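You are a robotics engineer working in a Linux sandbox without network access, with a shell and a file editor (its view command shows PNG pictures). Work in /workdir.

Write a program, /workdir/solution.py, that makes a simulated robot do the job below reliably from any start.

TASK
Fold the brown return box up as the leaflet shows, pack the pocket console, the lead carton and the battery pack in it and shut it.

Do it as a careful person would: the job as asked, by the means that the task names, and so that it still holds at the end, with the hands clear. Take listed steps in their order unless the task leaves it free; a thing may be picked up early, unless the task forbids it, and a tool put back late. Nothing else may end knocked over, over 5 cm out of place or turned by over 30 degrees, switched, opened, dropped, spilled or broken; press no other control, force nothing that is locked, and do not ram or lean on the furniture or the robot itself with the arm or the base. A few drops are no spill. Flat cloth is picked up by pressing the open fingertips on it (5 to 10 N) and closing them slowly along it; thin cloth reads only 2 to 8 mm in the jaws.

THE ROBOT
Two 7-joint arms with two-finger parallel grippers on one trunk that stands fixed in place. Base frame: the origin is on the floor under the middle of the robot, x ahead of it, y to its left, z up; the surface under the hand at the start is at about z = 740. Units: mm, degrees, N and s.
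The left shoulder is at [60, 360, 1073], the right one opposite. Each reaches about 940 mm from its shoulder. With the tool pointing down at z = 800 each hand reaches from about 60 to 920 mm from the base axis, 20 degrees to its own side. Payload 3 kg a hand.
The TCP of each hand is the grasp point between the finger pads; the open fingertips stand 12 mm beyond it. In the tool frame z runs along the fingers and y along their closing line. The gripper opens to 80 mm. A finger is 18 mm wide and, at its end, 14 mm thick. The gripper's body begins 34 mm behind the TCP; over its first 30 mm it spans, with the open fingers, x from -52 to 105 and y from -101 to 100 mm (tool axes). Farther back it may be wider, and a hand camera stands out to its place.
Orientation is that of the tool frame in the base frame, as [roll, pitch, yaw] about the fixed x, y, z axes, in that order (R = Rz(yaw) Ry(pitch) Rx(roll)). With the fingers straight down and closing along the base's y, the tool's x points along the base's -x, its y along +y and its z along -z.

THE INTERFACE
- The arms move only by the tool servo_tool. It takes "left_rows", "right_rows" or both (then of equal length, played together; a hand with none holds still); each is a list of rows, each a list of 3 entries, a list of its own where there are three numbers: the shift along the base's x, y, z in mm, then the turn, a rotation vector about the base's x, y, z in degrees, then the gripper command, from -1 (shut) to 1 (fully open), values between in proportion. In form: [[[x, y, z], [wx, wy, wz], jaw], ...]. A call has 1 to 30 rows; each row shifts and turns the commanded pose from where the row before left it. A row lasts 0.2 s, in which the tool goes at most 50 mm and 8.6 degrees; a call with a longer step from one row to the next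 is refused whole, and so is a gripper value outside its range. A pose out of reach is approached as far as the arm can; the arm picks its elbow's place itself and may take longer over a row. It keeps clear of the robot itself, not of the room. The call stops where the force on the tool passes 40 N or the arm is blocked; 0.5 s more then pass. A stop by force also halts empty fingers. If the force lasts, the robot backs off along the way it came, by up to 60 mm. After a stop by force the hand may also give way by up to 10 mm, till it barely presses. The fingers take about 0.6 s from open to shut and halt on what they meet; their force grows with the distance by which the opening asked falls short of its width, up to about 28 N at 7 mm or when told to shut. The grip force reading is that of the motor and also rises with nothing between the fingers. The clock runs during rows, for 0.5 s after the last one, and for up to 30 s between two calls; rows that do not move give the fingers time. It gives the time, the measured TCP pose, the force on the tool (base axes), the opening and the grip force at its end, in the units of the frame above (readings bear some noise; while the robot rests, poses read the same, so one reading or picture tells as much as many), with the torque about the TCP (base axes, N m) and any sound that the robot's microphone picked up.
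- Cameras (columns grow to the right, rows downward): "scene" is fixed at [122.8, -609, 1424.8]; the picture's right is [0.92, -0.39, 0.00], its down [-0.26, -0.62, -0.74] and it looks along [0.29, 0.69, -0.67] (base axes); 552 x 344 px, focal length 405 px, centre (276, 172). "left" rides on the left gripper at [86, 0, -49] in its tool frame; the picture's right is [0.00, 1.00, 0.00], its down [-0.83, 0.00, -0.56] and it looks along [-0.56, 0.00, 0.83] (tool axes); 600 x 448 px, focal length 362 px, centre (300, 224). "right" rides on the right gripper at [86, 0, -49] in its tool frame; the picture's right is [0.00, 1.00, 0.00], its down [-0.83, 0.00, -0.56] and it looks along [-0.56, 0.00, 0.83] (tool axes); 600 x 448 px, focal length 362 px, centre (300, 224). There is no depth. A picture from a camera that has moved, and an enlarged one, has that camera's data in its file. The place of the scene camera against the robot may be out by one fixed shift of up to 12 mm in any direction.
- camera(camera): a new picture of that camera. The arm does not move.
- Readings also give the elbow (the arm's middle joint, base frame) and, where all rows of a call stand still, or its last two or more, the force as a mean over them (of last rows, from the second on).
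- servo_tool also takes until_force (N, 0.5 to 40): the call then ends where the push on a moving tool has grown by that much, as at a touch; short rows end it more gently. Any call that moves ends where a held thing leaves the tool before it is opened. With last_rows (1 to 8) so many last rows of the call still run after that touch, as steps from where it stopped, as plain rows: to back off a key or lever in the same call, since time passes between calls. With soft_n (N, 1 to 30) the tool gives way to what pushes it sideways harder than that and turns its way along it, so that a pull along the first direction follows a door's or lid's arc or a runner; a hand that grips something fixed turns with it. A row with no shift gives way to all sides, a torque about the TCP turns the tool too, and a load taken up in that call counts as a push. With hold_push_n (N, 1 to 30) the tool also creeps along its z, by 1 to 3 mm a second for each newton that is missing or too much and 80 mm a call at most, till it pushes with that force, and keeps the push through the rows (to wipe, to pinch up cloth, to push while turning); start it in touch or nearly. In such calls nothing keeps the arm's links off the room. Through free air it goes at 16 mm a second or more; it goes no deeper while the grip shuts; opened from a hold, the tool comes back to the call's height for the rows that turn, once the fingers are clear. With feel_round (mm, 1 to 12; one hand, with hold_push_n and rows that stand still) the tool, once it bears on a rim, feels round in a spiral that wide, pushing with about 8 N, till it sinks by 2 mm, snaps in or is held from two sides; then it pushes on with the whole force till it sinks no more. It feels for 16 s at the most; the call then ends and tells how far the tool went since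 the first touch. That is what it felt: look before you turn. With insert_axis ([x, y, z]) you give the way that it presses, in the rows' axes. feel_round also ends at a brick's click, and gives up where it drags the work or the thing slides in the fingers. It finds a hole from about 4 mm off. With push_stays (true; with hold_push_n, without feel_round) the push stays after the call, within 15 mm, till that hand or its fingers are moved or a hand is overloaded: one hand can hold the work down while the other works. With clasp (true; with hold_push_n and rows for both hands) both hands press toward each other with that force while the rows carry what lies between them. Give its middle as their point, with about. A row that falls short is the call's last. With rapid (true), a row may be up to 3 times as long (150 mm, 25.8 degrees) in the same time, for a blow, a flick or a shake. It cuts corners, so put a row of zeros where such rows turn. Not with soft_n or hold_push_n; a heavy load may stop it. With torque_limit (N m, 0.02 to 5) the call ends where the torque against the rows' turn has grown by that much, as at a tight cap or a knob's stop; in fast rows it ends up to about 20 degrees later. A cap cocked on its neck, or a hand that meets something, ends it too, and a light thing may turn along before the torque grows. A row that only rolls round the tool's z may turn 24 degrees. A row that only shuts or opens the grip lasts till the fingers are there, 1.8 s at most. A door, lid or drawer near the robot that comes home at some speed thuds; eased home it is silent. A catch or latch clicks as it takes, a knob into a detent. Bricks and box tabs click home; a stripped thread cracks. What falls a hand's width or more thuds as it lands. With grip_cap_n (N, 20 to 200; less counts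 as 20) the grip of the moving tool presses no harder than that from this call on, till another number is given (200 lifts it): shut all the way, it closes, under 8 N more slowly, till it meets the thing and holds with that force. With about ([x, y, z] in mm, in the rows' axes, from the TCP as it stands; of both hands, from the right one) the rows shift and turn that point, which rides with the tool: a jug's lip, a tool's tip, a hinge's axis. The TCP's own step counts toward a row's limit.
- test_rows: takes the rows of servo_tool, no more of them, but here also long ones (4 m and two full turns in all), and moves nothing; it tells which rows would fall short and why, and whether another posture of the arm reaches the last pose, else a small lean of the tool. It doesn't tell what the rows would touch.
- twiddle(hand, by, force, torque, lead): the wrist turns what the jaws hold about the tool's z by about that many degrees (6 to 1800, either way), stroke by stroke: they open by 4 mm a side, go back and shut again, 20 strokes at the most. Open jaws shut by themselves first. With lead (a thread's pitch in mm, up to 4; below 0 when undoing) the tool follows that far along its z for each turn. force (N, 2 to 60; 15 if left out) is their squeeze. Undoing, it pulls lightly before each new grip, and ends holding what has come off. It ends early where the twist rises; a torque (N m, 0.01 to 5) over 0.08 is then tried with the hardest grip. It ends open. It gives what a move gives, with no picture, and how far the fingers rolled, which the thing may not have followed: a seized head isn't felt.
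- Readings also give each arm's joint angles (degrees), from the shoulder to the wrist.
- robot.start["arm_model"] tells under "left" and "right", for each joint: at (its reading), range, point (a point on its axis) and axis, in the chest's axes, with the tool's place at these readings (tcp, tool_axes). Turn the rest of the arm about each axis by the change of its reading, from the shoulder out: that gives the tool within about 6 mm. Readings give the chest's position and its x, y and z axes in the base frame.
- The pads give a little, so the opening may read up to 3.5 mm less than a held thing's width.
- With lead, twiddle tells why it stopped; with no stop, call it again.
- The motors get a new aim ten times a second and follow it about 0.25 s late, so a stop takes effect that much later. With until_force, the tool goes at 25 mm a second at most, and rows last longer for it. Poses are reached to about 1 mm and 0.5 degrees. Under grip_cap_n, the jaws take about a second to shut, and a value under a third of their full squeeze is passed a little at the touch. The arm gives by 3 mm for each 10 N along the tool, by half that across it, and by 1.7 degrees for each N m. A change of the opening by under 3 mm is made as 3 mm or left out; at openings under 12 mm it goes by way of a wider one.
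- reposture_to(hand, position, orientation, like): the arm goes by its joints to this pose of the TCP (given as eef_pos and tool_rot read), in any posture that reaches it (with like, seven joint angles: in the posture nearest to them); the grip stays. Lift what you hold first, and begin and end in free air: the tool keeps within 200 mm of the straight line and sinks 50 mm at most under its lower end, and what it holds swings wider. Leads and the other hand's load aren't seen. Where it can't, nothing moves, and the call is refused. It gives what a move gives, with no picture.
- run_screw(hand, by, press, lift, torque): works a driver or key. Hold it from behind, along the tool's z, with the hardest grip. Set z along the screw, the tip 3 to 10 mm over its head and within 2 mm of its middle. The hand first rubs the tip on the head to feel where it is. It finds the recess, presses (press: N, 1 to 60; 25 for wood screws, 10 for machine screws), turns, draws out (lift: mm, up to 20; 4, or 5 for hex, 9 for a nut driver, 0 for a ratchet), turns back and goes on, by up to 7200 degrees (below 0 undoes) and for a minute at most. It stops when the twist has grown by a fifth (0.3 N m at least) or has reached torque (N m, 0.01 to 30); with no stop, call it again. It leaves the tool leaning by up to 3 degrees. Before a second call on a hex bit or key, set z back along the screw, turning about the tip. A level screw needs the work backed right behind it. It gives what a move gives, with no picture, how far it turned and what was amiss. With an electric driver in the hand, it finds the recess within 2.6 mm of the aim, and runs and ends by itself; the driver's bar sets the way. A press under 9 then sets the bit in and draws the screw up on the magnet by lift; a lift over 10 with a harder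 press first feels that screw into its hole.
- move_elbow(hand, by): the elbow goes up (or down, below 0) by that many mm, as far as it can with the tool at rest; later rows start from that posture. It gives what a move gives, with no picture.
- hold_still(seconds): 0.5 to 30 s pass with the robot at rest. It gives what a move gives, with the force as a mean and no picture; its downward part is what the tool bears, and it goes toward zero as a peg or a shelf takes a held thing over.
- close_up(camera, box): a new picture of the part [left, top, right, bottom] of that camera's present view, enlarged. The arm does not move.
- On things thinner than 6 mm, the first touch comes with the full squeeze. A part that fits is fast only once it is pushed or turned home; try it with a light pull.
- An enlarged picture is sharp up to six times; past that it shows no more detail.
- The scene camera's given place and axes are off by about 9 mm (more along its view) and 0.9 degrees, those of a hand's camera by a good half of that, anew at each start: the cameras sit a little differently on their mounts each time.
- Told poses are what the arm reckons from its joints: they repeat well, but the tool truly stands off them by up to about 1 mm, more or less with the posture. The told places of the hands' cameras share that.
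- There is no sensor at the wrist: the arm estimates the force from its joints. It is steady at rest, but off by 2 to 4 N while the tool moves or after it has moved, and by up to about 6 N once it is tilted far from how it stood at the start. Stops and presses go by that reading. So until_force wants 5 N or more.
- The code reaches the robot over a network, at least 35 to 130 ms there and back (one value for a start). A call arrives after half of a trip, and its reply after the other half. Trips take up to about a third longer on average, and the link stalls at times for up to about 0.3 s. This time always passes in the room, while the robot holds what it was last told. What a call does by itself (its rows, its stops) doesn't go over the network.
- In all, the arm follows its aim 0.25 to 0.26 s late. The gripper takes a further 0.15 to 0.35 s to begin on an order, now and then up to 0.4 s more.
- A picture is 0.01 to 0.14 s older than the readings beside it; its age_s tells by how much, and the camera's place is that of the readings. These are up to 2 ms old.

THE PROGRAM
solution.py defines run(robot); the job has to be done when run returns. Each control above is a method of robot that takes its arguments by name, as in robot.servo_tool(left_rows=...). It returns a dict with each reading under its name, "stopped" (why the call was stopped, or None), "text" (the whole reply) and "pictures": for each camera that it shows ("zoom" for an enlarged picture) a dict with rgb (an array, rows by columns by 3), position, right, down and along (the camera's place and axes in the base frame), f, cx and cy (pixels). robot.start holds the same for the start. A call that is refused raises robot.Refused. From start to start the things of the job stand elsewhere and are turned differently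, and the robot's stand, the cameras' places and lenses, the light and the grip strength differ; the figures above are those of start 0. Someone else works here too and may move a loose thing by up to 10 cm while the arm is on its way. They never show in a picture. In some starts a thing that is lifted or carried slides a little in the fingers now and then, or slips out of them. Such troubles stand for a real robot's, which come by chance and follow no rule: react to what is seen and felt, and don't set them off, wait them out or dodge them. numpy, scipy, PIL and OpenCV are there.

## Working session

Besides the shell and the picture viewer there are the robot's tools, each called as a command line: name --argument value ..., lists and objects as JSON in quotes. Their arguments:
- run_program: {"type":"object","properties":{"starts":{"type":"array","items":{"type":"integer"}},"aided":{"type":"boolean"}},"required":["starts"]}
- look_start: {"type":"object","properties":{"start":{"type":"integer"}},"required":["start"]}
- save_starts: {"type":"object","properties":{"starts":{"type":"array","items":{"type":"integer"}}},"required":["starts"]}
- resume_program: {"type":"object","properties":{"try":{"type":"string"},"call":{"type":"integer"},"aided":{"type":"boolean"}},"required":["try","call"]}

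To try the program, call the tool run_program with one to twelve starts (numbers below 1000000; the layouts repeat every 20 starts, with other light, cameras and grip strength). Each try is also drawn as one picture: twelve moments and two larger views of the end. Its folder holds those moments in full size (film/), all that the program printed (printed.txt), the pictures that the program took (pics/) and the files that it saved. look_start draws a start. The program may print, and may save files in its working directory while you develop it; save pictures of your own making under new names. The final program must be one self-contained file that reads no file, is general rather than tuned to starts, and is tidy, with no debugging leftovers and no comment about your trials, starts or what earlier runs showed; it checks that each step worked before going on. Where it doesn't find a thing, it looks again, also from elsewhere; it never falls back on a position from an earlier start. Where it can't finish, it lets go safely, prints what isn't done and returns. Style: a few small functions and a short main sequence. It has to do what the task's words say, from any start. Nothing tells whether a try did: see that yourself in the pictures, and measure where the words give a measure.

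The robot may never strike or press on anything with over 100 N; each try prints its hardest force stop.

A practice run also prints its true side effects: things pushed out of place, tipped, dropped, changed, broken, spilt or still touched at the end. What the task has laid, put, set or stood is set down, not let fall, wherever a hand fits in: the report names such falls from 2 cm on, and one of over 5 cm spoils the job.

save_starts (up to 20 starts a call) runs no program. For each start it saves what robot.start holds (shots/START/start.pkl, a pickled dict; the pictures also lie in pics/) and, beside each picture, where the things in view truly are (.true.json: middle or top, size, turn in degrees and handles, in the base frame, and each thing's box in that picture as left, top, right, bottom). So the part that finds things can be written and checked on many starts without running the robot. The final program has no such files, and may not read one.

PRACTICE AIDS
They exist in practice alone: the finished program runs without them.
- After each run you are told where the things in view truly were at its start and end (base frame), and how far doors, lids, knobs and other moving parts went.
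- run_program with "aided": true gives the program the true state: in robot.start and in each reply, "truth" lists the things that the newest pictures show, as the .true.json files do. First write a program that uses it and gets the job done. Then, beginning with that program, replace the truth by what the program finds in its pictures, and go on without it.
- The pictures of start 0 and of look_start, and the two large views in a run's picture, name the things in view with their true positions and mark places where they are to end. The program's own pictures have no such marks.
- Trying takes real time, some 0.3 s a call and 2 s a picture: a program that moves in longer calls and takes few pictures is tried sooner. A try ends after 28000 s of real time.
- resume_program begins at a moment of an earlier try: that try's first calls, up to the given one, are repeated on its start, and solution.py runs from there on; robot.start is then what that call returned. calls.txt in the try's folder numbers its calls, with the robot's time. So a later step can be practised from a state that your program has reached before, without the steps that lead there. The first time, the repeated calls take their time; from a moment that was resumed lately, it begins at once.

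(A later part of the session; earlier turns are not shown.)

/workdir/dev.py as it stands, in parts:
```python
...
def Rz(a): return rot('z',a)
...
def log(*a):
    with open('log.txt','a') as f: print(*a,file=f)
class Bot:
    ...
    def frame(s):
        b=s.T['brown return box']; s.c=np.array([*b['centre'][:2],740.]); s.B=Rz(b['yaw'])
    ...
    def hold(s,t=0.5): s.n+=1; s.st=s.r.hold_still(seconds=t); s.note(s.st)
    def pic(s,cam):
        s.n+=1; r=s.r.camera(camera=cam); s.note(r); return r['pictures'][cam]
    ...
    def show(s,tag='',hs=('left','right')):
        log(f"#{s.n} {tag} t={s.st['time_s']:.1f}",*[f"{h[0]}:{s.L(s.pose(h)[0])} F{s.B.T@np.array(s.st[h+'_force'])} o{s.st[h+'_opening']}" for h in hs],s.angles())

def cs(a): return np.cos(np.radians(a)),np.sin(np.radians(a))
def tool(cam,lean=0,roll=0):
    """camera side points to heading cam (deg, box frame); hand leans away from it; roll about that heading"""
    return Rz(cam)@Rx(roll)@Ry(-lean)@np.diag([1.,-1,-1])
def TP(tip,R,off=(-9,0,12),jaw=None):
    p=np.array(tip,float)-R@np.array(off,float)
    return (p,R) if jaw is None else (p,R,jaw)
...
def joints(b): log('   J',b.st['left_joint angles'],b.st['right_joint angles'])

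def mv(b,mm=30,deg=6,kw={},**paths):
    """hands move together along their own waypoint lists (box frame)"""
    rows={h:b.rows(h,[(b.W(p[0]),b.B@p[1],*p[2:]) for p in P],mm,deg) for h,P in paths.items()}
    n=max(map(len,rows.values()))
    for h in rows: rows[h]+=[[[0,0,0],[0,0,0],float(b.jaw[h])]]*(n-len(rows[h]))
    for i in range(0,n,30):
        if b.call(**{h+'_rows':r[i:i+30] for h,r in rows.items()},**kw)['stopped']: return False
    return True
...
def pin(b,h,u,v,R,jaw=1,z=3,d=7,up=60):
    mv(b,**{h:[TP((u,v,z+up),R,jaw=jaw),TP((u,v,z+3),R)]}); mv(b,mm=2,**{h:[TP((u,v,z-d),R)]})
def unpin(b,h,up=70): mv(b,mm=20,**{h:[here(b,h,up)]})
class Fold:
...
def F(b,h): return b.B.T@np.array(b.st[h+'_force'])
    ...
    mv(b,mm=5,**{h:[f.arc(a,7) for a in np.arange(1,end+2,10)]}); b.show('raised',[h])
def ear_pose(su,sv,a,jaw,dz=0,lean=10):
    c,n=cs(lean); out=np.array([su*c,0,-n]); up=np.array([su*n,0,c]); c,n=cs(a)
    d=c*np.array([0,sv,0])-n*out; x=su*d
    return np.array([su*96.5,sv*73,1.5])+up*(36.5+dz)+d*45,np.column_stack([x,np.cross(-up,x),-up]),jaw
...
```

```bash
cd /workdir && ./l 260; ./pm 8 3 0.9
```

```text
/workdir/runs/022_start5
#0 start t=177.1 l:[  0.1 200.6  17.9] F[-2.6 -0.  18.1] o80.1 r:[ 67.8 -82.  105. ] F[0.4 1.2 0.7] o23.8 sR=80 efR=80 ebL=80 ebR=76 | [470.0, 65.0, 742.0] y-11.0 t0
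#4 pinned t=182.6 l:[-0.7 63.2 17.9] F[-5.5 -1.3 17. ] o27.4 r:[ -10.3 -227.9   16.7] F[-1.2  0.7  3.8] o35.8 sL=80 sR=80 efL=80 ebL=86 ebR=86 | [469.0, 64.0, 741.0] y-11.0 t0
   J [64.7, 43.2, -46.2, 131.8, 97.4, 71.3, 24.1] [91.3, 37.6, -48.4, 144.1, 73.8, 28.5, -11.0]
#6 preload3 t=185.7 l:[-0.1 65.  17.7] F[-4.1  2.2 16.6] o27.4 r:[  -9.7 -214.8   11.8] F[-0.8 -9.2  1.1] o34.2 sL=80 sR=80 efL=80 ebL=86 ebR=86 | [470.0, 65.0, 741.0] y-11.0 t0
#8 lift t=189.2 r:[ -10.  -205.5   46. ] F[-0.4 -9.1  2.5] o34.2 sL=80 sR=80 efL=80 ebL=86 ebR=86 fw=9 wt=11 iw=10 | [470.0, 66.0, 741.0] y-11.0 t0
#10 roll t=190.6 r:[  -9.7 -195.2   57.2] F[-1.6 -8.6  4.1] o34.4 sL=80 sR=80 efL=80 efR=80 ebL=86 ebR=86 fw=9 wt=26 iw=15 | [471.0, 66.0, 741.0] y-11.0 t0
#12 roll t=192.0 r:[  -9.8 -182.    66.6] F[-0.6 -3.3  3.5] o35.0 sL=80 sR=80 efL=80 efR=80 ebL=86 ebR=86 fw=12 wt=41 iw=15 | [471.0, 66.0, 741.0] y-11.0 t0
#14 roll t=193.6 r:[  -9.8 -162.5   74.4] F[-1.  -2.1  3.5] o35.3 sL=80 sR=80 efL=80 efR=80 ebL=86 ebR=86 fw=22 wt=52 iw=13 | [471.0, 66.0, 741.0] y-11.0 t0
#16 roll t=195.4 r:[ -10.2 -140.5   79.9] F[ 0.5 -2.1  2.7] o35.3 sL=80 sR=80 efL=80 efR=80 ebL=86 ebR=86 fw=35 wt=59 iw=11 | [471.0, 66.0, 741.0] y-11.0 t0
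#18 roll t=197.0 r:[ -10.4 -118.8   78.2] F[ 2.2 -2.4  3. ] o35.6 sL=80 sR=80 efL=80 efR=80 ebL=86 ebR=86 fw=44 wt=69 iw=11 | [471.0, 66.0, 741.0] y-11.0 t0
#20 roll t=198.8 r:[-10.4 -93.3  72.7] F[ 0.7 -1.2  4.9] o35.8 sL=79 sR=80 efL=82 efR=82 ebL=86 ebR=86 fw=60 wt=75 iw=10 | [471.0, 66.0, 741.0] y-11.0 t0
#22 roll t=200.4 r:[-10.2 -82.4  70.6] F[ -7.1 -10.7  25.5] o35.6 sL=78 sR=79 efL=86 efR=85 ebL=86 ebR=86 fw=68 wt=79 iw=4 | [471.0, 66.0, 741.0] y-11.0 t0
  TXT stopped in row 2 (right hand): the force on the tool passed its limit at 45 N (the readings are from after the stop); the commanded pose is now the measured one
#23 STOPPED t=201.6 l:[ 1.3 67.6 18. ] F[-2.8  2.3  5. ] o27.4 r:[ -9.7 -77.6  72. ] F[-0.6 -1.4  5.6] o35.8 sL=79 sR=79 efL=87 efR=88 ebL=86 ebR=85 fw=73 wt=71 iw=7 | [472.0, 67.0, 741.0] y-11.0 t0
```

```bash
cd /workdir && cat > solution.py <<'EOF'
import sys; sys.path.insert(0,'/workdir')
from dev import *
def run(robot):
    b=Bot(robot); b.frame(); b.show('start'); U=-10
    b.cmd['left']=(b.cmd['left'][0]-[0,0,0],b.cmd['left'][1])
    def A(v,z,roll,w,u=U): return TP((u,v,z),tool(180,0,-roll),(0,w/2+14,12),w/40-1)
    def B(v,z,roll,w,u=U): return TP((u,v,z),tool(180,0,-roll),(0,-w/2,12),w/40-1)
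    for P in [A(-85,82,25,48),A(-62,78,25,60),A(-50,68,25,60),A(-46,62,25,60),A(-43,60,25,44),B(-79,38,25,30),B(-78,30,15,30),B(-78,24,5,30),B(-78,16,0,30),B(-78,16,0,22),B(-78,16,0,14)]:
        mv(b,mm=6,deg=3,right=[P]); b.pic('scene'); b.show('roll',['right'])
    mv(b,right=[(*B(-78,16,0,10)[:2],-1)]); b.pic('scene'); b.show('shut'); joints(b)
    log(time.time()-b.t0)
EOF
```

```text
(no output)
```

resume_program --try "runs/022_start5" --call 118 --aided true

```text
start 5: the program ran to its end; ended at 206 s after 15 calls; force stops 1, the hardest at 42 N; side effects: parcel is still touched; parcel front is still touched; parcel inner is still touched; parcel right back ear is still touched; parcel left back ear is still touched; picture: runs/023_start5/film.png
truly, at the start (base frame, mm): brown return box middle [469.0, 63.0, 741.0], turned -12.0 degrees; pocket console middle [431.0, -269.0, 757.0], turned -72.0 degrees; brown return box inside top [469.0, 65.0, 743.0], turned -12.0 degrees; lead carton middle [518.0, -245.0, 758.0], turned -79.0 degrees; battery pack middle [600.0, -223.0, 756.0], turned -69.0 degrees; order board middle [508.0, -248.0, 744.0], turned -75.0 degrees; brown return box front wall middle [448.0, -37.0, 741.0], turned to -0.0 degrees (shut 90.0, open 0.0); brown return box back wall middle [491.0, 163.0, 741.0], turned to -0.0 degrees (shut 90.0, open 0.0); brown return box right side middle [589.0, 38.0, 741.0], turned to 0.0 degrees (shut 90.0, open 0.0); brown return box wall top middle [442.0, -65.0, 741.0], turned to -0.0 degrees (shut 90.0, open 0.0); brown return box left side middle [350.0, 89.0, 741.0], turned to 0.0 degrees (shut 90.0, open 0.0); brown return box right front ear middle [567.0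, -62.0, 741.0], turned to -0.0 degrees (shut 90.0, open 0.0); brown return box right back ear middle [610.0, 137.0, 741.0], turned to 0.0 degrees (shut 90.0, open 0.0); brown return box inner wall middle [436.0, -93.0, 741.0], turned to -0.0 degrees (shut 90.0, open 0.0); brown return box left front ear middle [328.0, -11.0, 741.0], turned to -0.0 degrees (shut 90.0, open 0.0); brown return box left back ear middle [371.0, 188.0, 741.0], turned to 0.0 degrees (shut 90.0, open 0.0)
truly, at the end (base frame, mm): brown return box middle [472.0, 68.0, 741.0], turned -11.0 degrees; pocket console middle [431.0, -269.0, 757.0], turned -72.0 degrees; brown return box inside top [473.0, 70.0, 743.0], turned -11.0 degrees; battery pack middle [600.0, -223.0, 756.0], turned -69.0 degrees; brown return box wall top middle [458.0, -4.0, 793.0], turned to 85.8 degrees (shut 90.0, open 0.0); brown return box inner wall middle [464.0, 24.0, 792.0], turned to 6.6 degrees (shut 90.0, open 0.0); brown return box front wall middle [458.0, -7.0, 767.0], turned to 89.7 degrees (shut 90.0, open 0.0); brown return box back wall middle [492.0, 168.0, 742.0], turned to 0.0 degrees (shut 90.0, open 0.0); brown return box left front ear middle [392.0, 20.0, 767.0], turned to 110.3 degrees (shut 90.0, open 0.0); brown return box left back ear middle [420.0, 156.0, 767.0], turned to 84.7 degrees (shut 90.0, open 0.0); brown return box right back ear middle [555.0, 129.0, 768.0], turned to 84.0 degrees (shut 90.0, open 0.0); brown return box left side middle [377.0, 87.0, 767.0], turned to 89.0 degrees (shut 90.0, open 0.0); brown return box right side middle [568.0, 49.0, 767.0], turned to 88.7 degrees (shut 90.0, open 0.0); brown return box lid middle [511.0, 264.0, 742.0], turned to -0.0 degrees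 (shut 90.0, open 0.0); brown return box right lid wing middle [621.0, 245.0, 742.0], turned to 0.1 degrees (shut 90.0, open 0.0); brown return box left lid wing middle [402.0, 288.0, 742.0], turned to 0.0 degrees (shut 90.0, open 0.0)
truly, parts that move: brown return box front wall turns from 90 (shut) to 0 (open) degrees: -0 at the start, -0 to 90.7 on the way, 89.7 at the end; brown return box back wall turns from 90 (shut) to 0 (open) degrees: -0 at the start, -0.5 to -0 on the way, 0 at the end; brown return box right side turns from 90 (shut) to 0 (open) degrees: 0 at the start, 0 to 88.9 on the way, 88.7 at the end; brown return box wall top turns from 90 (shut) to 0 (open) degrees: -0 at the start, -0 to 93.2 on the way, 85.8 at the end; brown return box left side turns from 90 (shut) to 0 (open) degrees: 0 at the start, 0 to 91.3 on the way, 89 at the end; brown return box right front ear turns from 90 (shut) to 0 (open) degrees: -0 at the start, -0 to 103.8 on the way, 93.3 at the end; brown return box right back ear turns from 90 (shut) to 0 (open) degrees: 0 at the start, 0 to 86.1 on the way, 84 at the end; brown return box inner wall turns from 90 (shut) to 0 (open) degrees: -0 at the start, -0 to 14.7 on the way, 6.6 at the end
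```

```bash
cd /workdir && ./l 260; ./pm 8 3 0.9
```

```text
/workdir/runs/023_start5
#0 start t=195.6 l:[-0.7 64.7 17.8] F[-3.6  3.1 17.2] o27.4 r:[ -11.  -141.6   80.1] F[ 0.1 -2.3  2.4] o35.6 sL=80 sR=80 efL=80 efR=80 ebL=86 ebR=86 fw=35 wt=59 iw=11 | [471.0, 66.0, 741.0] y-11.0 t0
#2 roll t=196.8 r:[ -10.8 -124.4   76.5] F[-0.3 -1.5  4.1] o48.2 sL=80 sR=80 efL=80 efR=80 ebL=86 ebR=86 fw=44 wt=71 iw=11 | [471.0, 66.0, 741.0] y-11.0 t0
#4 roll t=198.4 r:[ -10.4 -106.8   69.4] F[ 0.9 -1.9  2.2] o60.2 sL=79 sR=80 efL=81 efR=82 ebL=86 ebR=86 fw=58 wt=76 iw=10 | [471.0, 66.0, 741.0] y-11.0 t0
#6 roll t=199.9 r:[-10.5 -94.3  62.5] F[-1.1  0.5  9.7] o60.8 sL=79 sR=80 efL=91 efR=90 ebL=86 ebR=86 fw=66 wt=82 iw=10 | [471.0, 66.0, 741.0] y-11.0 t0
#8 roll t=201.1 r:[-10.4 -89.4  57.7] F[-0.2  0.4 12. ] o61.0 sL=83 sR=83 efL=99 efR=98 ebL=86 ebR=85 fw=70 wt=87 iw=10 | [471.0, 66.0, 741.0] y-11.0 t0
#10 roll t=202.4 r:[-10.4 -80.5  57. ] F[-0.9 -1.4  7.4] o44.2 sL=87 sR=87 efL=104 efR=104 ebL=85 ebR=84 fw=70 wt=93 iw=11 | [471.0, 66.0, 741.0] y-11.0 t0
#12 roll t=203.6 r:[ -9.9 -71.1  57.6] F[-1.8 -2.9 10.2] o32.2 sL=89 sR=89 efL=117 efR=90 ebL=84 ebR=83 fw=86 wt=88 iw=7 | [471.0, 66.0, 741.0] y-11.0 t0
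  OFF right [ 0.4  0.4 12.7]
#14 roll t=205.3 r:[ -9.6 -66.3  58.2] F[-8.  -7.5 35.7] o31.4 sL=91 sR=89 efL=123 efR=94 ebL=84 ebR=83 fw=91 wt=87 iw=8 | [471.0, 66.0, 741.0] y-11.0 t0
  TXT stopped in row 2 (right hand): the force on the tool passed its limit at 42 N (the readings are from after the stop); the commanded pose is now the measured one
#15 STOPPED t=206.4 l:[ 1.1 66.3 17.9] F[-3.7  3.2  4.3] o27.4 r:[ -8.2 -64.9  60.4] F[1.1 1.3 7.5] o30.8 sL=89 sR=89 efL=111 efR=93 ebL=84 ebR=83 fw=90 wt=86 iw=7 | [472.0, 68.0, 741.0] y-11.0 t0
```

```bash
cd /workdir && cat > solution.py <<'EOF'
import sys; sys.path.insert(0,'/workdir')
from dev import *
def run(robot):
    b=Bot(robot); b.frame(); b.show('start'); U=-10
    def A(v,z,roll,w,u=U): return TP((u,v,z),tool(180,0,-roll),(0,w/2+14,12),w/40-1)
    def B(v,z,roll,w,u=U): return TP((u,v,z),tool(180,0,-roll),(0,-w/2,12),w/40-1)
    for P in [A(-122,64,22,44),A(-105,60,25,48),A(-85,65,28,48),A(-66,66,28,48),A(-56,64,28,44),B(-79,42,30,24),B(-78,39,22,32),B(-78,35,14,34),B(-78,28,6,34),B(-78,16,0,34),B(-78,16,0,22),B(-78,16,0,14)]:
        mv(b,mm=6,deg=3,right=[P]); b.pic('scene'); b.show('roll',['right'])
    mv(b,right=[(*B(-78,16,0,10)[:2],-1)]); b.pic('scene'); b.show('shut'); joints(b)
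    log(time.time()-b.t0)
EOF
```

```text
(no output)
```

resume_program --try "runs/022_start5" --call 114 --aided true

```text
start 5: the program ran to its end; ended at 212 s after 26 calls; force stops 0; side effects: parcel is still touched; parcel inner is still touched; parcel right back ear is still touched; parcel left back ear is still touched; picture: runs/024_start5/film.png
truly, at the start (base frame, mm): brown return box middle [469.0, 63.0, 741.0], turned -12.0 degrees; pocket console middle [431.0, -269.0, 757.0], turned -72.0 degrees; brown return box inside top [469.0, 65.0, 743.0], turned -12.0 degrees; lead carton middle [518.0, -245.0, 758.0], turned -79.0 degrees; battery pack middle [600.0, -223.0, 756.0], turned -69.0 degrees; order board middle [508.0, -248.0, 744.0], turned -75.0 degrees; brown return box front wall middle [448.0, -37.0, 741.0], turned to -0.0 degrees (shut 90.0, open 0.0); brown return box back wall middle [491.0, 163.0, 741.0], turned to -0.0 degrees (shut 90.0, open 0.0); brown return box right side middle [589.0, 38.0, 741.0], turned to 0.0 degrees (shut 90.0, open 0.0); brown return box wall top middle [442.0, -65.0, 741.0], turned to -0.0 degrees (shut 90.0, open 0.0); brown return box left side middle [350.0, 89.0, 741.0], turned to 0.0 degrees (shut 90.0, open 0.0); brown return box right front ear middle [567.0, -62.0, 741.0], turned to -0.0 degrees (shut 90.0, open 0.0); brown return box right back ear middle [610.0, 137.0, 741.0], turned to 0.0 degrees (shut 90.0, open 0.0); brown return box inner wall middle [436.0, -93.0, 741.0], turned to -0.0 degrees (shut 90.0, open 0.0); brown return box left front ear middle [328.0, -11.0, 741.0], turned to -0.0 degrees (shut 90.0, open 0.0); brown return box left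 back ear middle [371.0, 188.0, 741.0], turned to 0.0 degrees (shut 90.0, open 0.0)
truly, at the end (base frame, mm): brown return box middle [471.0, 66.0, 741.0], turned -11.0 degrees; brown return box inside top [471.0, 68.0, 743.0], turned -11.0 degrees; battery pack middle [600.0, -223.0, 756.0], turned -69.0 degrees; brown return box inner wall middle [452.0, -29.0, 750.0], turned to 9.5 degrees (shut 90.0, open 0.0); brown return box back wall middle [490.0, 167.0, 742.0], turned to 0.0 degrees (shut 90.0, open 0.0); brown return box front wall middle [451.0, -34.0, 742.0], turned to 1.6 degrees (shut 90.0, open 0.0); brown return box wall top middle [447.0, -56.0, 744.0], turned to 157.5 degrees (shut 90.0, open 0.0); brown return box left front ear middle [386.0, 15.0, 772.0], turned to 102.7 degrees (shut 90.0, open 0.0); brown return box left back ear middle [413.0, 154.0, 772.0], turned to 86.5 degrees (shut 90.0, open 0.0); brown return box right front ear middle [530.0, -13.0, 772.0], turned to 102.7 degrees (shut 90.0, open 0.0); brown return box left side middle [372.0, 86.0, 767.0], turned to 79.3 degrees (shut 90.0, open 0.0); brown return box lid middle [509.0, 262.0, 742.0], turned to -0.0 degrees (shut 90.0, open 0.0); brown return box left lid wing middle [400.0, 286.0, 742.0], turned to 0.0 degrees (shut 90.0, open 0.0); brown return box right lid wing middle [619.0, 244.0, 742.0], turned to 0.1 degrees (shut 90.0, open 0.0); brown return box lid flap middle [527.0, 353.0, 742.0], turned to 0.0 degrees (shut 90.0, open 0.0); order board middle [508.0, -248.0, 744.0], turned -75.0 degrees
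truly, parts that move: brown return box front wall turns from 90 (shut) to 0 (open) degrees: -0 at the start, -0 to 12.1 on the way, 1.6 at the end; brown return box back wall turns from 90 (shut) to 0 (open) degrees: -0 at the start, -0.5 to -0 on the way, 0 at the end; brown return box right side turns from 90 (shut) to 0 (open) degrees: 0 at the start, 0 to 80.1 on the way, 79.4 at the end; brown return box wall top turns from 90 (shut) to 0 (open) degrees: -0 at the start, -0 to 157.6 on the way, 157.5 at the end; brown return box left side turns from 90 (shut) to 0 (open) degrees: 0 at the start, 0 to 80 on the way, 79.3 at the end; brown return box right front ear turns from 90 (shut) to 0 (open) degrees: -0 at the start, -0 to 102.7 on the way, 102.7 at the end; brown return box right back ear turns from 90 (shut) to 0 (open) degrees: 0 at the start, 0 to 86.2 on the way, 86.2 at the end; brown return box inner wall turns from 90 (shut) to 0 (open) degrees: -0 at the start, -0 to 14.7 on the way, 9.5 at the end
```

```bash
cd /workdir && ./l 260; ./pm 8 3 0.9
```

```text
/workdir/runs/024_start5
#0 start t=192.2 l:[-0.8 64.7 17.8] F[-3.6  3.6 16.6] o27.4 r:[ -10.4 -183.3   66.7] F[-0.2 -3.5  3.4] o35.0 sL=80 sR=80 efL=80 efR=80 ebL=86 ebR=86 fw=12 wt=41 iw=15 | [471.0, 66.0, 741.0] y-11.0 t0
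#2 roll t=193.8 r:[ -10.4 -158.7   61.3] F[-0.1 -2.7  4.3] o43.7 sL=80 sR=80 efL=80 efR=80 ebL=86 ebR=86 fw=11 wt=76 iw=12 | [471.0, 66.0, 741.0] y-11.0 t0
#4 roll t=195.2 r:[ -10.3 -143.6   54.3] F[ 0.8 -1.9  3.1] o47.3 sL=80 sR=80 efL=80 efR=80 ebL=86 ebR=86 fw=12 wt=95 iw=11 | [471.0, 66.0, 741.0] y-11.0 t0
#6 roll t=196.9 r:[  -9.6 -123.1   57.2] F[ 1.1 -1.2  2.9] o47.9 sL=80 sR=80 efL=80 efR=80 ebL=86 ebR=86 fw=3 wt=69 iw=3 | [471.0, 66.0, 741.0] y-11.0 t0
#8 roll t=198.5 r:[ -10.4 -104.6   57.8] F[ 2.6 -2.7  2.5] o47.9 sL=80 sR=80 efL=80 efR=80 ebL=86 ebR=86 fw=4 wt=97 iw=6 | [471.0, 66.0, 741.0] y-11.0 t0
#10 roll t=200.2 r:[-10.6 -92.6  56.3] F[ 0.9 -2.1  3.2] o44.5 sL=80 sR=80 efL=80 efR=80 ebL=86 ebR=86 fw=10 wt=115 iw=8 | [471.0, 66.0, 741.0] y-11.0 t0
#12 roll t=201.8 r:[-10.2 -73.4  57.8] F[-0.9 -2.9  2.6] o23.8 sL=80 sR=80 efL=88 efR=88 ebL=86 ebR=86 fw=7 wt=132 iw=8 | [471.0, 66.0, 741.0] y-11.0 t0
#14 roll t=203.4 r:[-10.2 -66.5  55.6] F[-0.2  0.2  3.5] o32.2 sL=80 sR=80 efL=88 efR=88 ebL=86 ebR=86 fw=5 wt=136 iw=8 | [471.0, 66.0, 741.0] y-11.0 t0
#16 roll t=204.8 r:[-10.4 -63.   50. ] F[-2.1 -0.1  4. ] o35.0 sL=80 sR=80 efL=87 efR=88 ebL=86 ebR=86 wt=139 iw=8 | [471.0, 66.0, 741.0] y-11.0 t0
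#18 roll t=206.2 r:[ -9.4 -60.6  43.4] F[-0.3 -1.8  9. ] o34.4 sL=80 sR=80 efL=89 efR=89 ebL=86 ebR=85 wt=144 iw=8 | [471.0, 66.0, 741.0] y-11.0 t0
#20 roll t=207.6 r:[ -8.8 -62.3  30.7] F[  0.1 -10.2   8.8] o35.0 sL=80 sR=80 efL=97 efR=97 ebL=84 ebR=81 wt=156 iw=8 | [471.0, 66.0, 741.0] y-11.0 t0
#22 roll t=208.8 r:[ -9.5 -66.5  29.5] F[-0.8 -6.4  8.5] o21.8 sL=79 sR=80 efL=98 efR=98 ebL=84 ebR=83 wt=158 iw=8 | [471.0, 66.0, 741.0] y-11.0 t0
#24 roll t=210.3 r:[ -9.9 -69.9  28.2] F[ 0.1 -0.8  5.6] o13.7 sL=79 sR=80 efL=100 efR=100 ebL=86 ebR=86 wt=158 iw=9 | [471.0, 66.0, 741.0] y-11.0 t0
#26 shut t=211.8 l:[-0.1 64.6 17.5] F[-1.9  3.4 15.2] o27.4 r:[-10.2 -71.8  27.8] F[-0.3 -0.9  3.8] o0.0 sL=79 sR=79 efL=103 efR=103 ebL=86 ebR=86 fw=2 wt=158 iw=10 | [471.0, 66.0, 741.0] y-11.0 t0
   J [64.3, 43.3, -46.2, 131.7, 97.4, 71.4, 24.0] [95.3, 45.5, -47.9, 125.3, 61.5, 36.9, 13.3]
38.18926548957825
```

```bash
cd /workdir && cat > solution.py <<'EOF'
import sys; sys.path.insert(0,'/workdir')
from dev import *
def run(robot):
    b=Bot(robot); b.frame(); b.show('start'); U=-10
    def A(v,z,roll,w,u=U): return TP((u,v,z),tool(180,0,-roll),(0,w/2+14,12),w/40-1)
    def B(v,z,roll,w,u=U): return TP((u,v,z),tool(180,0,-roll),(0,-w/2,12),w/40-1)
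    def arc(a,r,roll,w): c,n=cs(a); return A(-76.5-r*c,r*n,roll,w)
    for P in [arc(85,87,28,50),arc(100,87,30,58),arc(112,87,32,58),arc(122,87,33,58),B(-79,40,33,44),B(-78,35,24,40),B(-78,32,16,36),B(-78,28,8,34),B(-78,16,0,34),B(-78,16,0,22),B(-78,16,0,14)]:
        mv(b,mm=6,deg=3,right=[P]); b.pic('scene'); b.show('roll',['right'])
    mv(b,right=[(*B(-78,16,0,10)[:2],-1)]); b.pic('scene'); b.show('shut'); joints(b)
    log(time.time()-b.t0)
EOF
```

```text
(no output)
```

resume_program --try "runs/022_start5" --call 118 --aided true

```text
start 5: the program ran to its end; ended at 207 s after 15 calls; force stops 1, the hardest at 47 N; side effects: parcel is still touched; parcel front is still touched; parcel inner is still touched; parcel right back ear is still touched; picture: runs/025_start5/film.png
truly, at the start (base frame, mm): brown return box middle [469.0, 63.0, 741.0], turned -12.0 degrees; pocket console middle [431.0, -269.0, 757.0], turned -72.0 degrees; brown return box inside top [469.0, 65.0, 743.0], turned -12.0 degrees; lead carton middle [518.0, -245.0, 758.0], turned -79.0 degrees; battery pack middle [600.0, -223.0, 756.0], turned -69.0 degrees; order board middle [508.0, -248.0, 744.0], turned -75.0 degrees; brown return box front wall middle [448.0, -37.0, 741.0], turned to -0.0 degrees (shut 90.0, open 0.0); brown return box back wall middle [491.0, 163.0, 741.0], turned to -0.0 degrees (shut 90.0, open 0.0); brown return box right side middle [589.0, 38.0, 741.0], turned to 0.0 degrees (shut 90.0, open 0.0); brown return box wall top middle [442.0, -65.0, 741.0], turned to -0.0 degrees (shut 90.0, open 0.0); brown return box left side middle [350.0, 89.0, 741.0], turned to 0.0 degrees (shut 90.0, open 0.0); brown return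 box right front ear middle [567.0, -62.0, 741.0], turned to -0.0 degrees (shut 90.0, open 0.0); brown return box right back ear middle [610.0, 137.0, 741.0], turned to 0.0 degrees (shut 90.0, open 0.0); brown return box inner wall middle [436.0, -93.0, 741.0], turned to -0.0 degrees (shut 90.0, open 0.0); brown return box left front ear middle [328.0, -11.0, 741.0], turned to -0.0 degrees (shut 90.0, open 0.0); brown return box left back ear middle [371.0, 188.0, 741.0], turned to 0.0 degrees (shut 90.0, open 0.0)
truly, at the end (base frame, mm): brown return box middle [472.0, 67.0, 741.0], turned -11.0 degrees; pocket console middle [431.0, -269.0, 757.0], turned -72.0 degrees; brown return box inside top [472.0, 69.0, 743.0], turned -11.0 degrees; battery pack middle [600.0, -223.0, 756.0], turned -69.0 degrees; brown return box wall top middle [458.0, -4.0, 795.0], turned to 53.1 degrees (shut 90.0, open 0.0); brown return box inner wall middle [463.0, 23.0, 792.0], turned to 45.1 degrees (shut 90.0, open 0.0); brown return box front wall middle [457.0, -8.0, 767.0], turned to 91.0 degrees (shut 90.0, open 0.0); brown return box back wall middle [491.0, 167.0, 742.0], turned to 0.0 degrees (shut 90.0, open 0.0); brown return box left front ear middle [389.0, 12.0, 770.0], turned to 96.7 degrees (shut 90.0, open 0.0); brown return box right back ear middle [556.0, 128.0, 770.0], turned to 84.2 degrees (shut 90.0, open 0.0); brown return box left back ear middle [416.0, 155.0, 770.0], turned to 84.6 degrees (shut 90.0, open 0.0); brown return box left side middle [374.0, 86.0, 767.0], turned to 83.8 degrees (shut 90.0, open 0.0); brown return box right side middle [569.0, 48.0, 767.0], turned to 83.7 degrees (shut 90.0, open 0.0); brown return box lid middle [509.0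, 263.0, 742.0], turned to -0.0 degrees (shut 90.0, open 0.0); brown return box right lid wing middle [620.0, 245.0, 742.0], turned to 0.1 degrees (shut 90.0, open 0.0); brown return box left lid wing middle [401.0, 287.0, 742.0], turned to 0.0 degrees (shut 90.0, open 0.0)
truly, parts that move: brown return box front wall turns from 90 (shut) to 0 (open) degrees: -0 at the start, -0 to 92.2 on the way, 91 at the end; brown return box back wall turns from 90 (shut) to 0 (open) degrees: -0 at the start, -0 to -0 on the way, 0 at the end; brown return box right side turns from 90 (shut) to 0 (open) degrees: 0 at the start, 0 to 85.5 on the way, 83.7 at the end; brown return box wall top turns from 90 (shut) to 0 (open) degrees: -0 at the start, -0 to 65.3 on the way, 53.1 at the end; brown return box left side turns from 90 (shut) to 0 (open) degrees: 0 at the start, 0 to 85.5 on the way, 83.8 at the end; brown return box right front ear turns from 90 (shut) to 0 (open) degrees: -0 at the start, -0 to 109 on the way, 109 at the end; brown return box right back ear turns from 90 (shut) to 0 (open) degrees: 0 at the start, 0 to 86.1 on the way, 84.2 at the end; brown return box inner wall turns from 90 (shut) to 0 (open) degrees: -0 at the start, -0 to 45.1 on the way, 45.1 at the end
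```

```bash
cd /workdir && ./l 260; ./pm 8 3 0.9
```

```text
/workdir/runs/025_start5
#0 start t=195.6 l:[-0.7 64.7 17.8] F[-3.6  3.1 17.2] o27.4 r:[ -11.  -141.6   80.1] F[ 0.1 -2.3  2.4] o35.6 sL=80 sR=80 efL=80 efR=80 ebL=86 ebR=86 fw=35 wt=59 iw=11 | [471.0, 66.0, 741.0] y-11.0 t0
#2 roll t=196.8 r:[ -10.3 -124.5   78.4] F[-0.2 -0.4  3.7] o50.4 sL=80 sR=80 efL=80 efR=80 ebL=86 ebR=86 fw=49 wt=63 iw=10 | [471.0, 66.0, 741.0] y-11.0 t0
#4 roll t=198.4 r:[ -10.1 -104.6   73.8] F[ 2.  -0.7  2.9] o58.2 sL=79 sR=80 efL=83 efR=83 ebL=86 ebR=86 fw=64 wt=63 iw=10 | [471.0, 66.0, 741.0] y-11.0 t0
#6 roll t=200.1 r:[-10.3 -86.5  68. ] F[ 0.  -1.1  2.6] o58.0 sL=78 sR=79 efL=88 efR=86 ebL=86 ebR=86 fw=77 wt=63 iw=9 | [471.0, 66.0, 741.0] y-11.0 t0
#8 roll t=201.5 r:[-10.2 -72.3  61.4] F[1.  0.1 5.8] o58.5 sL=80 sR=81 efL=105 efR=103 ebL=86 ebR=86 fw=89 wt=63 iw=10 | [471.0, 66.0, 741.0] y-11.0 t0
#10 roll t=202.7 r:[-10.2 -66.8  62.3] F[ 1.2 -1.2  4.8] o44.5 sL=81 sR=82 efL=106 efR=106 ebL=86 ebR=86 fw=90 wt=65 iw=9 | [471.0, 66.0, 741.0] y-11.0 t0
#12 roll t=204.1 r:[-10.1 -64.4  59.9] F[-2.2 -5.6 18.5] o40.3 sL=84 sR=84 efL=110 ebL=86 ebR=85 fw=92 wt=61 iw=24 | [471.0, 66.0, 741.0] y-11.0 t0
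  OFF right [ 0.1  0.5 10.5]
#14 roll t=205.5 r:[ -9.9 -63.5  59. ] F[-5.1 -5.7 30.1] o36.7 sL=86 sR=86 efL=108 ebL=85 ebR=85 fw=91 wt=59 iw=37 | [471.0, 66.0, 741.0] y-11.0 t0
  TXT stopped in row 3 (right hand): the force on the tool passed its limit at 47 N (the readings are from after the stop); the commanded pose is now the measured one
#15 STOPPED t=206.9 l:[ 0.6 66.6 17.9] F[-3.7  3.7  4.6] o27.7 r:[ -8.5 -62.8  60.8] F[ 1.8 -1.2  9.5] o34.2 sL=84 sR=84 efL=97 ebL=85 ebR=84 fw=91 wt=53 iw=45 | [472.0, 67.0, 741.0] y-11.0 t0
```

```bash
cd /workdir && cat > solution.py <<'EOF'
import sys; sys.path.insert(0,'/workdir')
from dev import *
def run(robot):
    b=Bot(robot); b.frame(); b.c[:2]=[469,63]; b.B=Rz(-12); b.show('start')
    RL,RR=tool(-90,35),tool(90,35)
    far=Fold((96.5,12),0,51.5,RL); near=Fold((-96.5,-12),180,51.5,RR)
    def sq(As,d=10,mm=8): mv(b,mm=mm,left=[far.arc(a,d) for a in As],right=[near.arc(a,d) for a in As])
    for top in (146,153,160):
        sq(range(90,141,10)); sq([top],mm=1.5); b.pic('scene'); b.show(f'sq{top}')
        b.hold(8); b.pic('scene'); b.show('held')
        sq(range(140,65,-10),mm=10); b.pic('scene'); b.show('back')
    mv(b,mm=10,left=[far.P(25,110)],right=[near.P(25,110)])
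    b.pic('scene'); b.show('done'); log(time.time()-b.t0)
EOF
```

```text
(no output)
```

resume_program --try "runs/018_start5" --call 45 --aided true

```text
start 5: the program ran to its end; ended at 111 s after 23 calls; force stops 0; side effects: none; picture: runs/026_start5/film.png
truly, at the start (base frame, mm): brown return box middle [469.0, 63.0, 741.0], turned -12.0 degrees; pocket console middle [431.0, -269.0, 757.0], turned -72.0 degrees; brown return box inside top [469.0, 65.0, 743.0], turned -12.0 degrees; lead carton middle [518.0, -245.0, 758.0], turned -79.0 degrees; battery pack middle [600.0, -223.0, 756.0], turned -69.0 degrees; order board middle [508.0, -248.0, 744.0], turned -75.0 degrees; brown return box front wall middle [448.0, -37.0, 741.0], turned to -0.0 degrees (shut 90.0, open 0.0); brown return box back wall middle [491.0, 163.0, 741.0], turned to -0.0 degrees (shut 90.0, open 0.0); brown return box right side middle [589.0, 38.0, 741.0], turned to 0.0 degrees (shut 90.0, open 0.0); brown return box wall top middle [442.0, -65.0, 741.0], turned to -0.0 degrees (shut 90.0, open 0.0); brown return box left side middle [350.0, 89.0, 741.0], turned to 0.0 degrees (shut 90.0, open 0.0); brown return box right front ear middle [567.0, -62.0, 741.0], turned to -0.0 degrees (shut 90.0, open 0.0); brown return box right back ear middle [610.0, 137.0, 741.0], turned to 0.0 degrees (shut 90.0, open 0.0); brown return box inner wall middle [436.0, -93.0, 741.0], turned to -0.0 degrees (shut 90.0, open 0.0); brown return box left front ear middle [328.0, -11.0, 741.0], turned to -0.0 degrees (shut 90.0, open 0.0); brown return box left back ear middle [371.0, 188.0, 741.0], turned to 0.0 degrees (shut 90.0, open 0.0)
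truly, at the end (base frame, mm): brown return box middle [469.0, 64.0, 742.0], turned -8.0 degrees; brown return box inside top [469.0, 66.0, 743.0], turned -8.0 degrees; lead carton middle [518.0, -245.0, 758.0], turned -79.0 degrees; battery pack middle [600.0, -223.0, 756.0], turned -69.0 degrees; brown return box right side middle [565.0, 51.0, 767.0], turned to 88.6 degrees (shut 90.0, open 0.0); brown return box left side middle [373.0, 78.0, 767.0], turned to 89.8 degrees (shut 90.0, open 0.0); brown return box left front ear middle [350.0, -21.0, 767.0], turned to -18.3 degrees (shut 90.0, open 0.0); brown return box right back ear middle [585.0, 150.0, 767.0], turned to -13.7 degrees (shut 90.0, open 0.0); brown return box right front ear middle [558.0, -51.0, 767.0], turned to -13.4 degrees (shut 90.0, open 0.0); brown return box left back ear middle [378.0, 178.0, 767.0], turned to -18.5 degrees (shut 90.0, open 0.0); brown return box front wall middle [454.0, -37.0, 742.0], turned to 0.0 degrees (shut 90.0, open 0.0); brown return box back wall middle [483.0, 166.0, 742.0], turned to -0.0 degrees (shut 90.0, open 0.0); brown return box wall top middle [451.0, -66.0, 742.0], turned to -0.0 degrees (shut 90.0, open 0.0); brown return box right lid wing middle [607.0, 250.0, 742.0], turned to 0.1 degrees (shut 90.0, open 0.0); brown return box inner wall middle [447.0, -94.0, 742.0], turned to -0.0 degrees (shut 90.0, open 0.0); brown return box left lid wing middle [386.0, 280.0, 742.0], turned to 0.1 degrees (shut 90.0, open 0.0)
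truly, parts that move: brown return box front wall turns from 90 (shut) to 0 (open) degrees: -0 at the start, -0 to -0 on the way, 0 at the end; brown return box back wall turns from 90 (shut) to 0 (open) degrees: -0 at the start, -0.9 to -0 on the way, -0 at the end; brown return box right side turns from 90 (shut) to 0 (open) degrees: 0 at the start, 0 to 148.7 on the way, 88.6 at the end; brown return box wall top turns from 90 (shut) to 0 (open) degrees: -0 at the start, -0 to -0 on the way, -0 at the end; brown return box left side turns from 90 (shut) to 0 (open) degrees: 0 at the start, 0 to 150.9 on the way, 89.8 at the end; brown return box right front ear turns from 90 (shut) to 0 (open) degrees: -0 at the start, -29.7 to -0 on the way, -13.4 at the end; brown return box right back ear turns from 90 (shut) to 0 (open) degrees: 0 at the start, -30.2 to 0 on the way, -13.7 at the end; brown return box inner wall turns from 90 (shut) to 0 (open) degrees: -0 at the start, -0 to -0 on the way, -0 at the end
```

```bash
cd /workdir && ./l 260
```

```text
/workdir/runs/026_start5
#0 start t=60.2 l:[112.7  10.4  59.1] F[ 3.1  0.3 -1.5] o0.0 r:[-113.   -12.    58.2] F[-2.4  2.3  2.6] o0.0 sL=80 sR=98 bw=-1 | [476.0, 63.0, 747.0] y-11.0 t0
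#3 sq146 t=63.3 l:[78.4 12.1 43.4] F[8.5 0.8 2.9] o0.0 r:[-79.5 -11.6  42.5] F[-7.7 -0.3  4.9] o0.0 sL=139 sR=139 efR=-4 ebL=-5 ebR=-4 | [469.0, 66.0, 741.0] y-10.0 t0
#5 held t=72.1 l:[78.  12.3 42.7] F[6.2 1.2 3.2] o0.0 r:[-79.2 -11.4  41.9] F[-6.1 -0.2  3.9] o0.0 sL=141 sR=140 efR=-9 ebL=-10 ebR=-9 | [469.0, 66.0, 741.0] y-10.0 t0
#7 back t=75.3 l:[125.3  11.2  54.9] F[-1.   0.3 -1.1] o0.0 r:[-125.3  -11.4   55.1] F[1.8 1.2 2.6] o0.0 sL=84 sR=83 efR=-1 ebL=-1 ebR=-1 | [470.0, 65.0, 742.0] y-10.0 t0
#10 sq153 t=79.6 l:[76.4 11.8 41.8] F[ 5.1 -0.4  9.6] o0.0 r:[-76.4 -11.5  40.3] F[-9.5  0.5 12.6] o0.0 sL=143 sR=141 efR=-9 ebL=-12 ebR=-9 | [469.0, 65.0, 741.0] y-9.0 t0
#12 held t=88.4 l:[75.3 11.7 40.2] F[ 3.3 -0.2  6.8] o0.0 r:[-75.4 -11.2  39. ] F[-6.2  1.6  8.7] o0.0 sL=146 sR=145 efR=-19 ebL=-24 ebR=-20 | [469.0, 65.0, 741.0] y-9.0 t0
#14 back t=90.8 l:[125.1  12.1  55.5] F[-1.3  0.2 -1. ] o0.0 r:[-124.4  -11.6   54.8] F[1.2 1.8 4.1] o0.0 sL=87 sR=86 efR=-7 ebL=-10 ebR=-7 | [469.0, 65.0, 742.0] y-9.0 t0
#17 sq160 t=95.7 l:[74.1 12.2 38.9] F[ 5.6 -2.6 12.9] o0.0 r:[-74.  -11.8  37.8] F[-5.1 -0.8 15.7] o0.0 sL=147 sR=145 efR=-19 ebL=-23 ebR=-19 | [469.0, 65.0, 741.0] y-8.0 t0
#19 held t=104.5 l:[73.4 12.3 37.4] F[ 4.4 -2.2  9.8] o0.0 r:[-72.8 -11.6  35.9] F[-3.4  0.4 11.6] o0.0 sL=151 sR=149 efR=-30 ebL=-39 ebR=-30 | [469.0, 65.0, 741.0] y-8.0 t0
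#21 back t=107.1 l:[125.5  12.5  54.8] F[-1.5 -0.   0. ] o0.0 r:[-124.9  -12.2   55.1] F[0.8 0.8 3. ] o0.0 sL=90 sR=89 efR=-13 ebL=-18 ebR=-14 | [469.0, 64.0, 742.0] y-8.0 t0
#23 done t=110.3 l:[133.8  12.1 124.9] F[-1.6  0.1 -1.4] o0.0 r:[-134.5  -12.7  125.5] F[0.5 0.9 2.1] o0.0 sL=90 sR=89 efL=-18 efR=-13 ebL=-18 ebR=-14 | [469.0, 64.0, 742.0] y-8.0 t0
82.13394618034363
```

```bash
cd /workdir && python3 - <<'EOF'
s=open('dev.py').read()
s=s[:s.index('def ear_pose(')]
s+='''def ear_pose(su,sv,a,jaw,dz=0,lean=2):
    c,n=cs(lean); out=np.array([su*c,0,-n]); up=np.array([su*n,0,c]); c,n=cs(a)
    d=c*np.array([0,sv,0])-n*out; x=su*d
    return np.array([su*96.5,sv*73,1.5])+up*(36.5+dz)+d*45,np.column_stack([x,np.cross(-up,x),-up]),jaw
def ear(b,h,su,sv,peak=142,wait=4,cam='scene',a0=-12):
    E=lambda a,j,dz=0:ear_pose(su,sv,a,j,dz)
    mv(b,deg=8,**{h:[E(a0,0,50),E(a0,0)]})
    mv(b,**{h:[E(a0,-1)]})
    mv(b,deg=8,**{h:[E(a,-1) for a in np.linspace(a0,peak,11)]})
    if wait: b.hold(wait)
    mv(b,deg=8,**{h:[E(a,-1) for a in np.linspace(peak,86,5)]})
    mv(b,**{h:[E(86,-.4)]}); mv(b,**{h:[E(86,-.4,50)]}); b.pic(cam); b.show('rest',[h])
def roll_front(b,U=-15):
    H=tool(-90,45)
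    def A(v,z,roll,w,u=U): return TP((u,v,z),tool(180,0,-roll),(0,w/2+14,12),w/40-1)
    def B(v,z,roll,w,u=U): return TP((u,v,z),tool(180,0,-roll),(0,-w/2,12),w/40-1)
    def arc(a,r,roll=0,w=36): c,n=cs(a); return A(-76.5-r*c,r*n,roll,w)
    mv(b,right=[A(-196,90,0,36),A(-196,5,0,36)],left=[TP((0,110,40),H,jaw=-.3),TP((0,62,6),H)])
    mv(b,mm=2,left=[TP((0,62,-4),H)]); b.pic('scene'); b.show('pinned')
    mv(b,mm=3,right=[A(-192,0,0,36),A(-187,0,0,36)]); f0=F(b,'right')[1]; d=3
    while d<13:
        mv(b,mm=3,right=[A(-183+d,0,0,36)]); b.show(f'preload{d}',['right'])
        if f0-F(b,'right')[1]>6: break
        d+=2
    mv(b,mm=3,right=[arc(a,106.5-d-r) for a,r in ((5,0),(10,1),(15,2),(20,3))]); b.pic('scene'); b.show('lift',['right'])
    for P in [[arc(30,96,5),arc(40,93,10),arc(55,90,20),arc(70,87,25)],[arc(85,87,28,50),arc(100,87,30,58)],[arc(112,87,32,58)],[arc(122,87,33,58)]]+[[p] for p in (B(-79,40,33,44),B(-78,35,24,40),B(-78,32,16,36),B(-78,28,8,34),B(-78,16,0,34),B(-78,16,0,22),B(-78,16,0,14))]:
        mv(b,mm=6,deg=3,right=P); b.pic('scene'); b.show('roll',['right'])
    mv(b,right=[(*B(-78,16,0,10)[:2],-1)]); b.pic('scene'); b.show('shut')
'''
open('dev.py','w').write(s)
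EOF
cat > solution.py <<'EOF'
import sys; sys.path.insert(0,'/workdir')
from dev import *
def run(robot):
    b=Bot(robot); b.frame(); b.show('start')
    RL,RR,V=tool(-90,35),tool(90,35),tool(180)
    mv(b,right=[TP((0,-160,110),RR)],left=[TP((100,100,150),V)]); pin(b,'right',0,-160,RR,d=5)
    ear(b,'left',1,1);  mv(b,left=[TP((-60,100,90),V)]); ear(b,'left',-1,1)
    mv(b,left=[TP((0,200,110),RL)]); unpin(b,'right',100); pin(b,'left',0,200,RL,d=5)
    ear(b,'right',-1,-1); mv(b,right=[TP((60,-100,90),V)]); ear(b,'right',1,-1)
    unpin(b,'left',40); b.pic('scene'); b.frame(); b.show('ears')
    roll_front(b)
    log(time.time()-b.t0)
EOF
```

```text
(no output)
```

resume_program --try "runs/026_start5" --call 68 --aided true

```text
start 5: the program ran to its end; ended at 242 s after 75 calls; force stops 0; side effects: parcel is still touched; parcel right back ear is still touched; parcel left back ear is still touched; picture: runs/027_start5/film.png
truly, at the start (base frame, mm): brown return box middle [469.0, 63.0, 741.0], turned -12.0 degrees; pocket console middle [431.0, -269.0, 757.0], turned -72.0 degrees; brown return box inside top [469.0, 65.0, 743.0], turned -12.0 degrees; lead carton middle [518.0, -245.0, 758.0], turned -79.0 degrees; battery pack middle [600.0, -223.0, 756.0], turned -69.0 degrees; order board middle [508.0, -248.0, 744.0], turned -75.0 degrees; brown return box front wall middle [448.0, -37.0, 741.0], turned to -0.0 degrees (shut 90.0, open 0.0); brown return box back wall middle [491.0, 163.0, 741.0], turned to -0.0 degrees (shut 90.0, open 0.0); brown return box right side middle [589.0, 38.0, 741.0], turned to 0.0 degrees (shut 90.0, open 0.0); brown return box wall top middle [442.0, -65.0, 741.0], turned to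 -0.0 degrees (shut 90.0, open 0.0); brown return box left side middle [350.0, 89.0, 741.0], turned to 0.0 degrees (shut 90.0, open 0.0); brown return box right front ear middle [567.0, -62.0, 741.0], turned to -0.0 degrees (shut 90.0, open 0.0); brown return box right back ear middle [610.0, 137.0, 741.0], turned to 0.0 degrees (shut 90.0, open 0.0); brown return box inner wall middle [436.0, -93.0, 741.0], turned to -0.0 degrees (shut 90.0, open 0.0); brown return box left front ear middle [328.0, -11.0, 741.0], turned to -0.0 degrees (shut 90.0, open 0.0); brown return box left back ear middle [371.0, 188.0, 741.0], turned to 0.0 degrees (shut 90.0, open 0.0)
truly, at the end (base frame, mm): brown return box middle [471.0, 65.0, 741.0], turned -8.0 degrees; brown return box inside top [472.0, 67.0, 743.0], turned -8.0 degrees; battery pack middle [600.0, -223.0, 756.0], turned -69.0 degrees; brown return box back wall middle [486.0, 167.0, 742.0], turned to 0.0 degrees (shut 90.0, open 0.0); brown return box front wall middle [457.0, -36.0, 742.0], turned to 0.1 degrees (shut 90.0, open 0.0); brown return box left front ear middle [393.0, -1.0, 768.0], turned to 82.4 degrees (shut 90.0, open 0.0); brown return box wall top middle [453.0, -64.0, 742.0], turned to 11.9 degrees (shut 90.0, open 0.0); brown return box left back ear middle [414.0, 150.0, 768.0], turned to 86.2 degrees (shut 90.0, open 0.0); brown return box right front ear middle [528.0, -21.0, 768.0], turned to 81.9 degrees (shut 90.0, open 0.0); brown return box inner wall middle [449.0, -92.0, 748.0], turned to -1.5 degrees (shut 90.0, open 0.0); brown return box left side middle [375.0, 79.0, 767.0], turned to 88.0 degrees (shut 90.0, open 0.0); brown return box right side middle [568.0, 52.0, 767.0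], turned to 88.1 degrees (shut 90.0, open 0.0); brown return box lid middle [499.0, 263.0, 742.0], turned to -0.0 degrees (shut 90.0, open 0.0); brown return box right lid wing middle [610.0, 250.0, 742.0], turned to 0.1 degrees (shut 90.0, open 0.0); brown return box left lid wing middle [389.0, 282.0, 742.0], turned to 0.1 degrees (shut 90.0, open 0.0); brown return box lid flap middle [512.0, 354.0, 742.0], turned to 0.0 degrees (shut 90.0, open 0.0)
truly, parts that move: brown return box front wall turns from 90 (shut) to 0 (open) degrees: -0 at the start, -0.1 to 6.7 on the way, 0.1 at the end; brown return box back wall turns from 90 (shut) to 0 (open) degrees: -0 at the start, -0.9 to 0.3 on the way, 0 at the end; brown return box right side turns from 90 (shut) to 0 (open) degrees: 0 at the start, 0 to 148.7 on the way, 88.1 at the end; brown return box wall top turns from 90 (shut) to 0 (open) degrees: -0 at the start, -0.1 to 12.6 on the way, 11.9 at the end; brown return box left side turns from 90 (shut) to 0 (open) degrees: 0 at the start, 0 to 150.9 on the way, 88 at the end; brown return box right front ear turns from 90 (shut) to 0 (open) degrees: -0 at the start, -29.7 to 141.8 on the way, 81.9 at the end; brown return box right back ear turns from 90 (shut) to 0 (open) degrees: 0 at the start, -30.2 to 142.6 on the way, 84 at the end; brown return box inner wall turns from 90 (shut) to 0 (open) degrees: -0 at the start, -1.5 to 12.1 on the way, -1.5 at the end
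```

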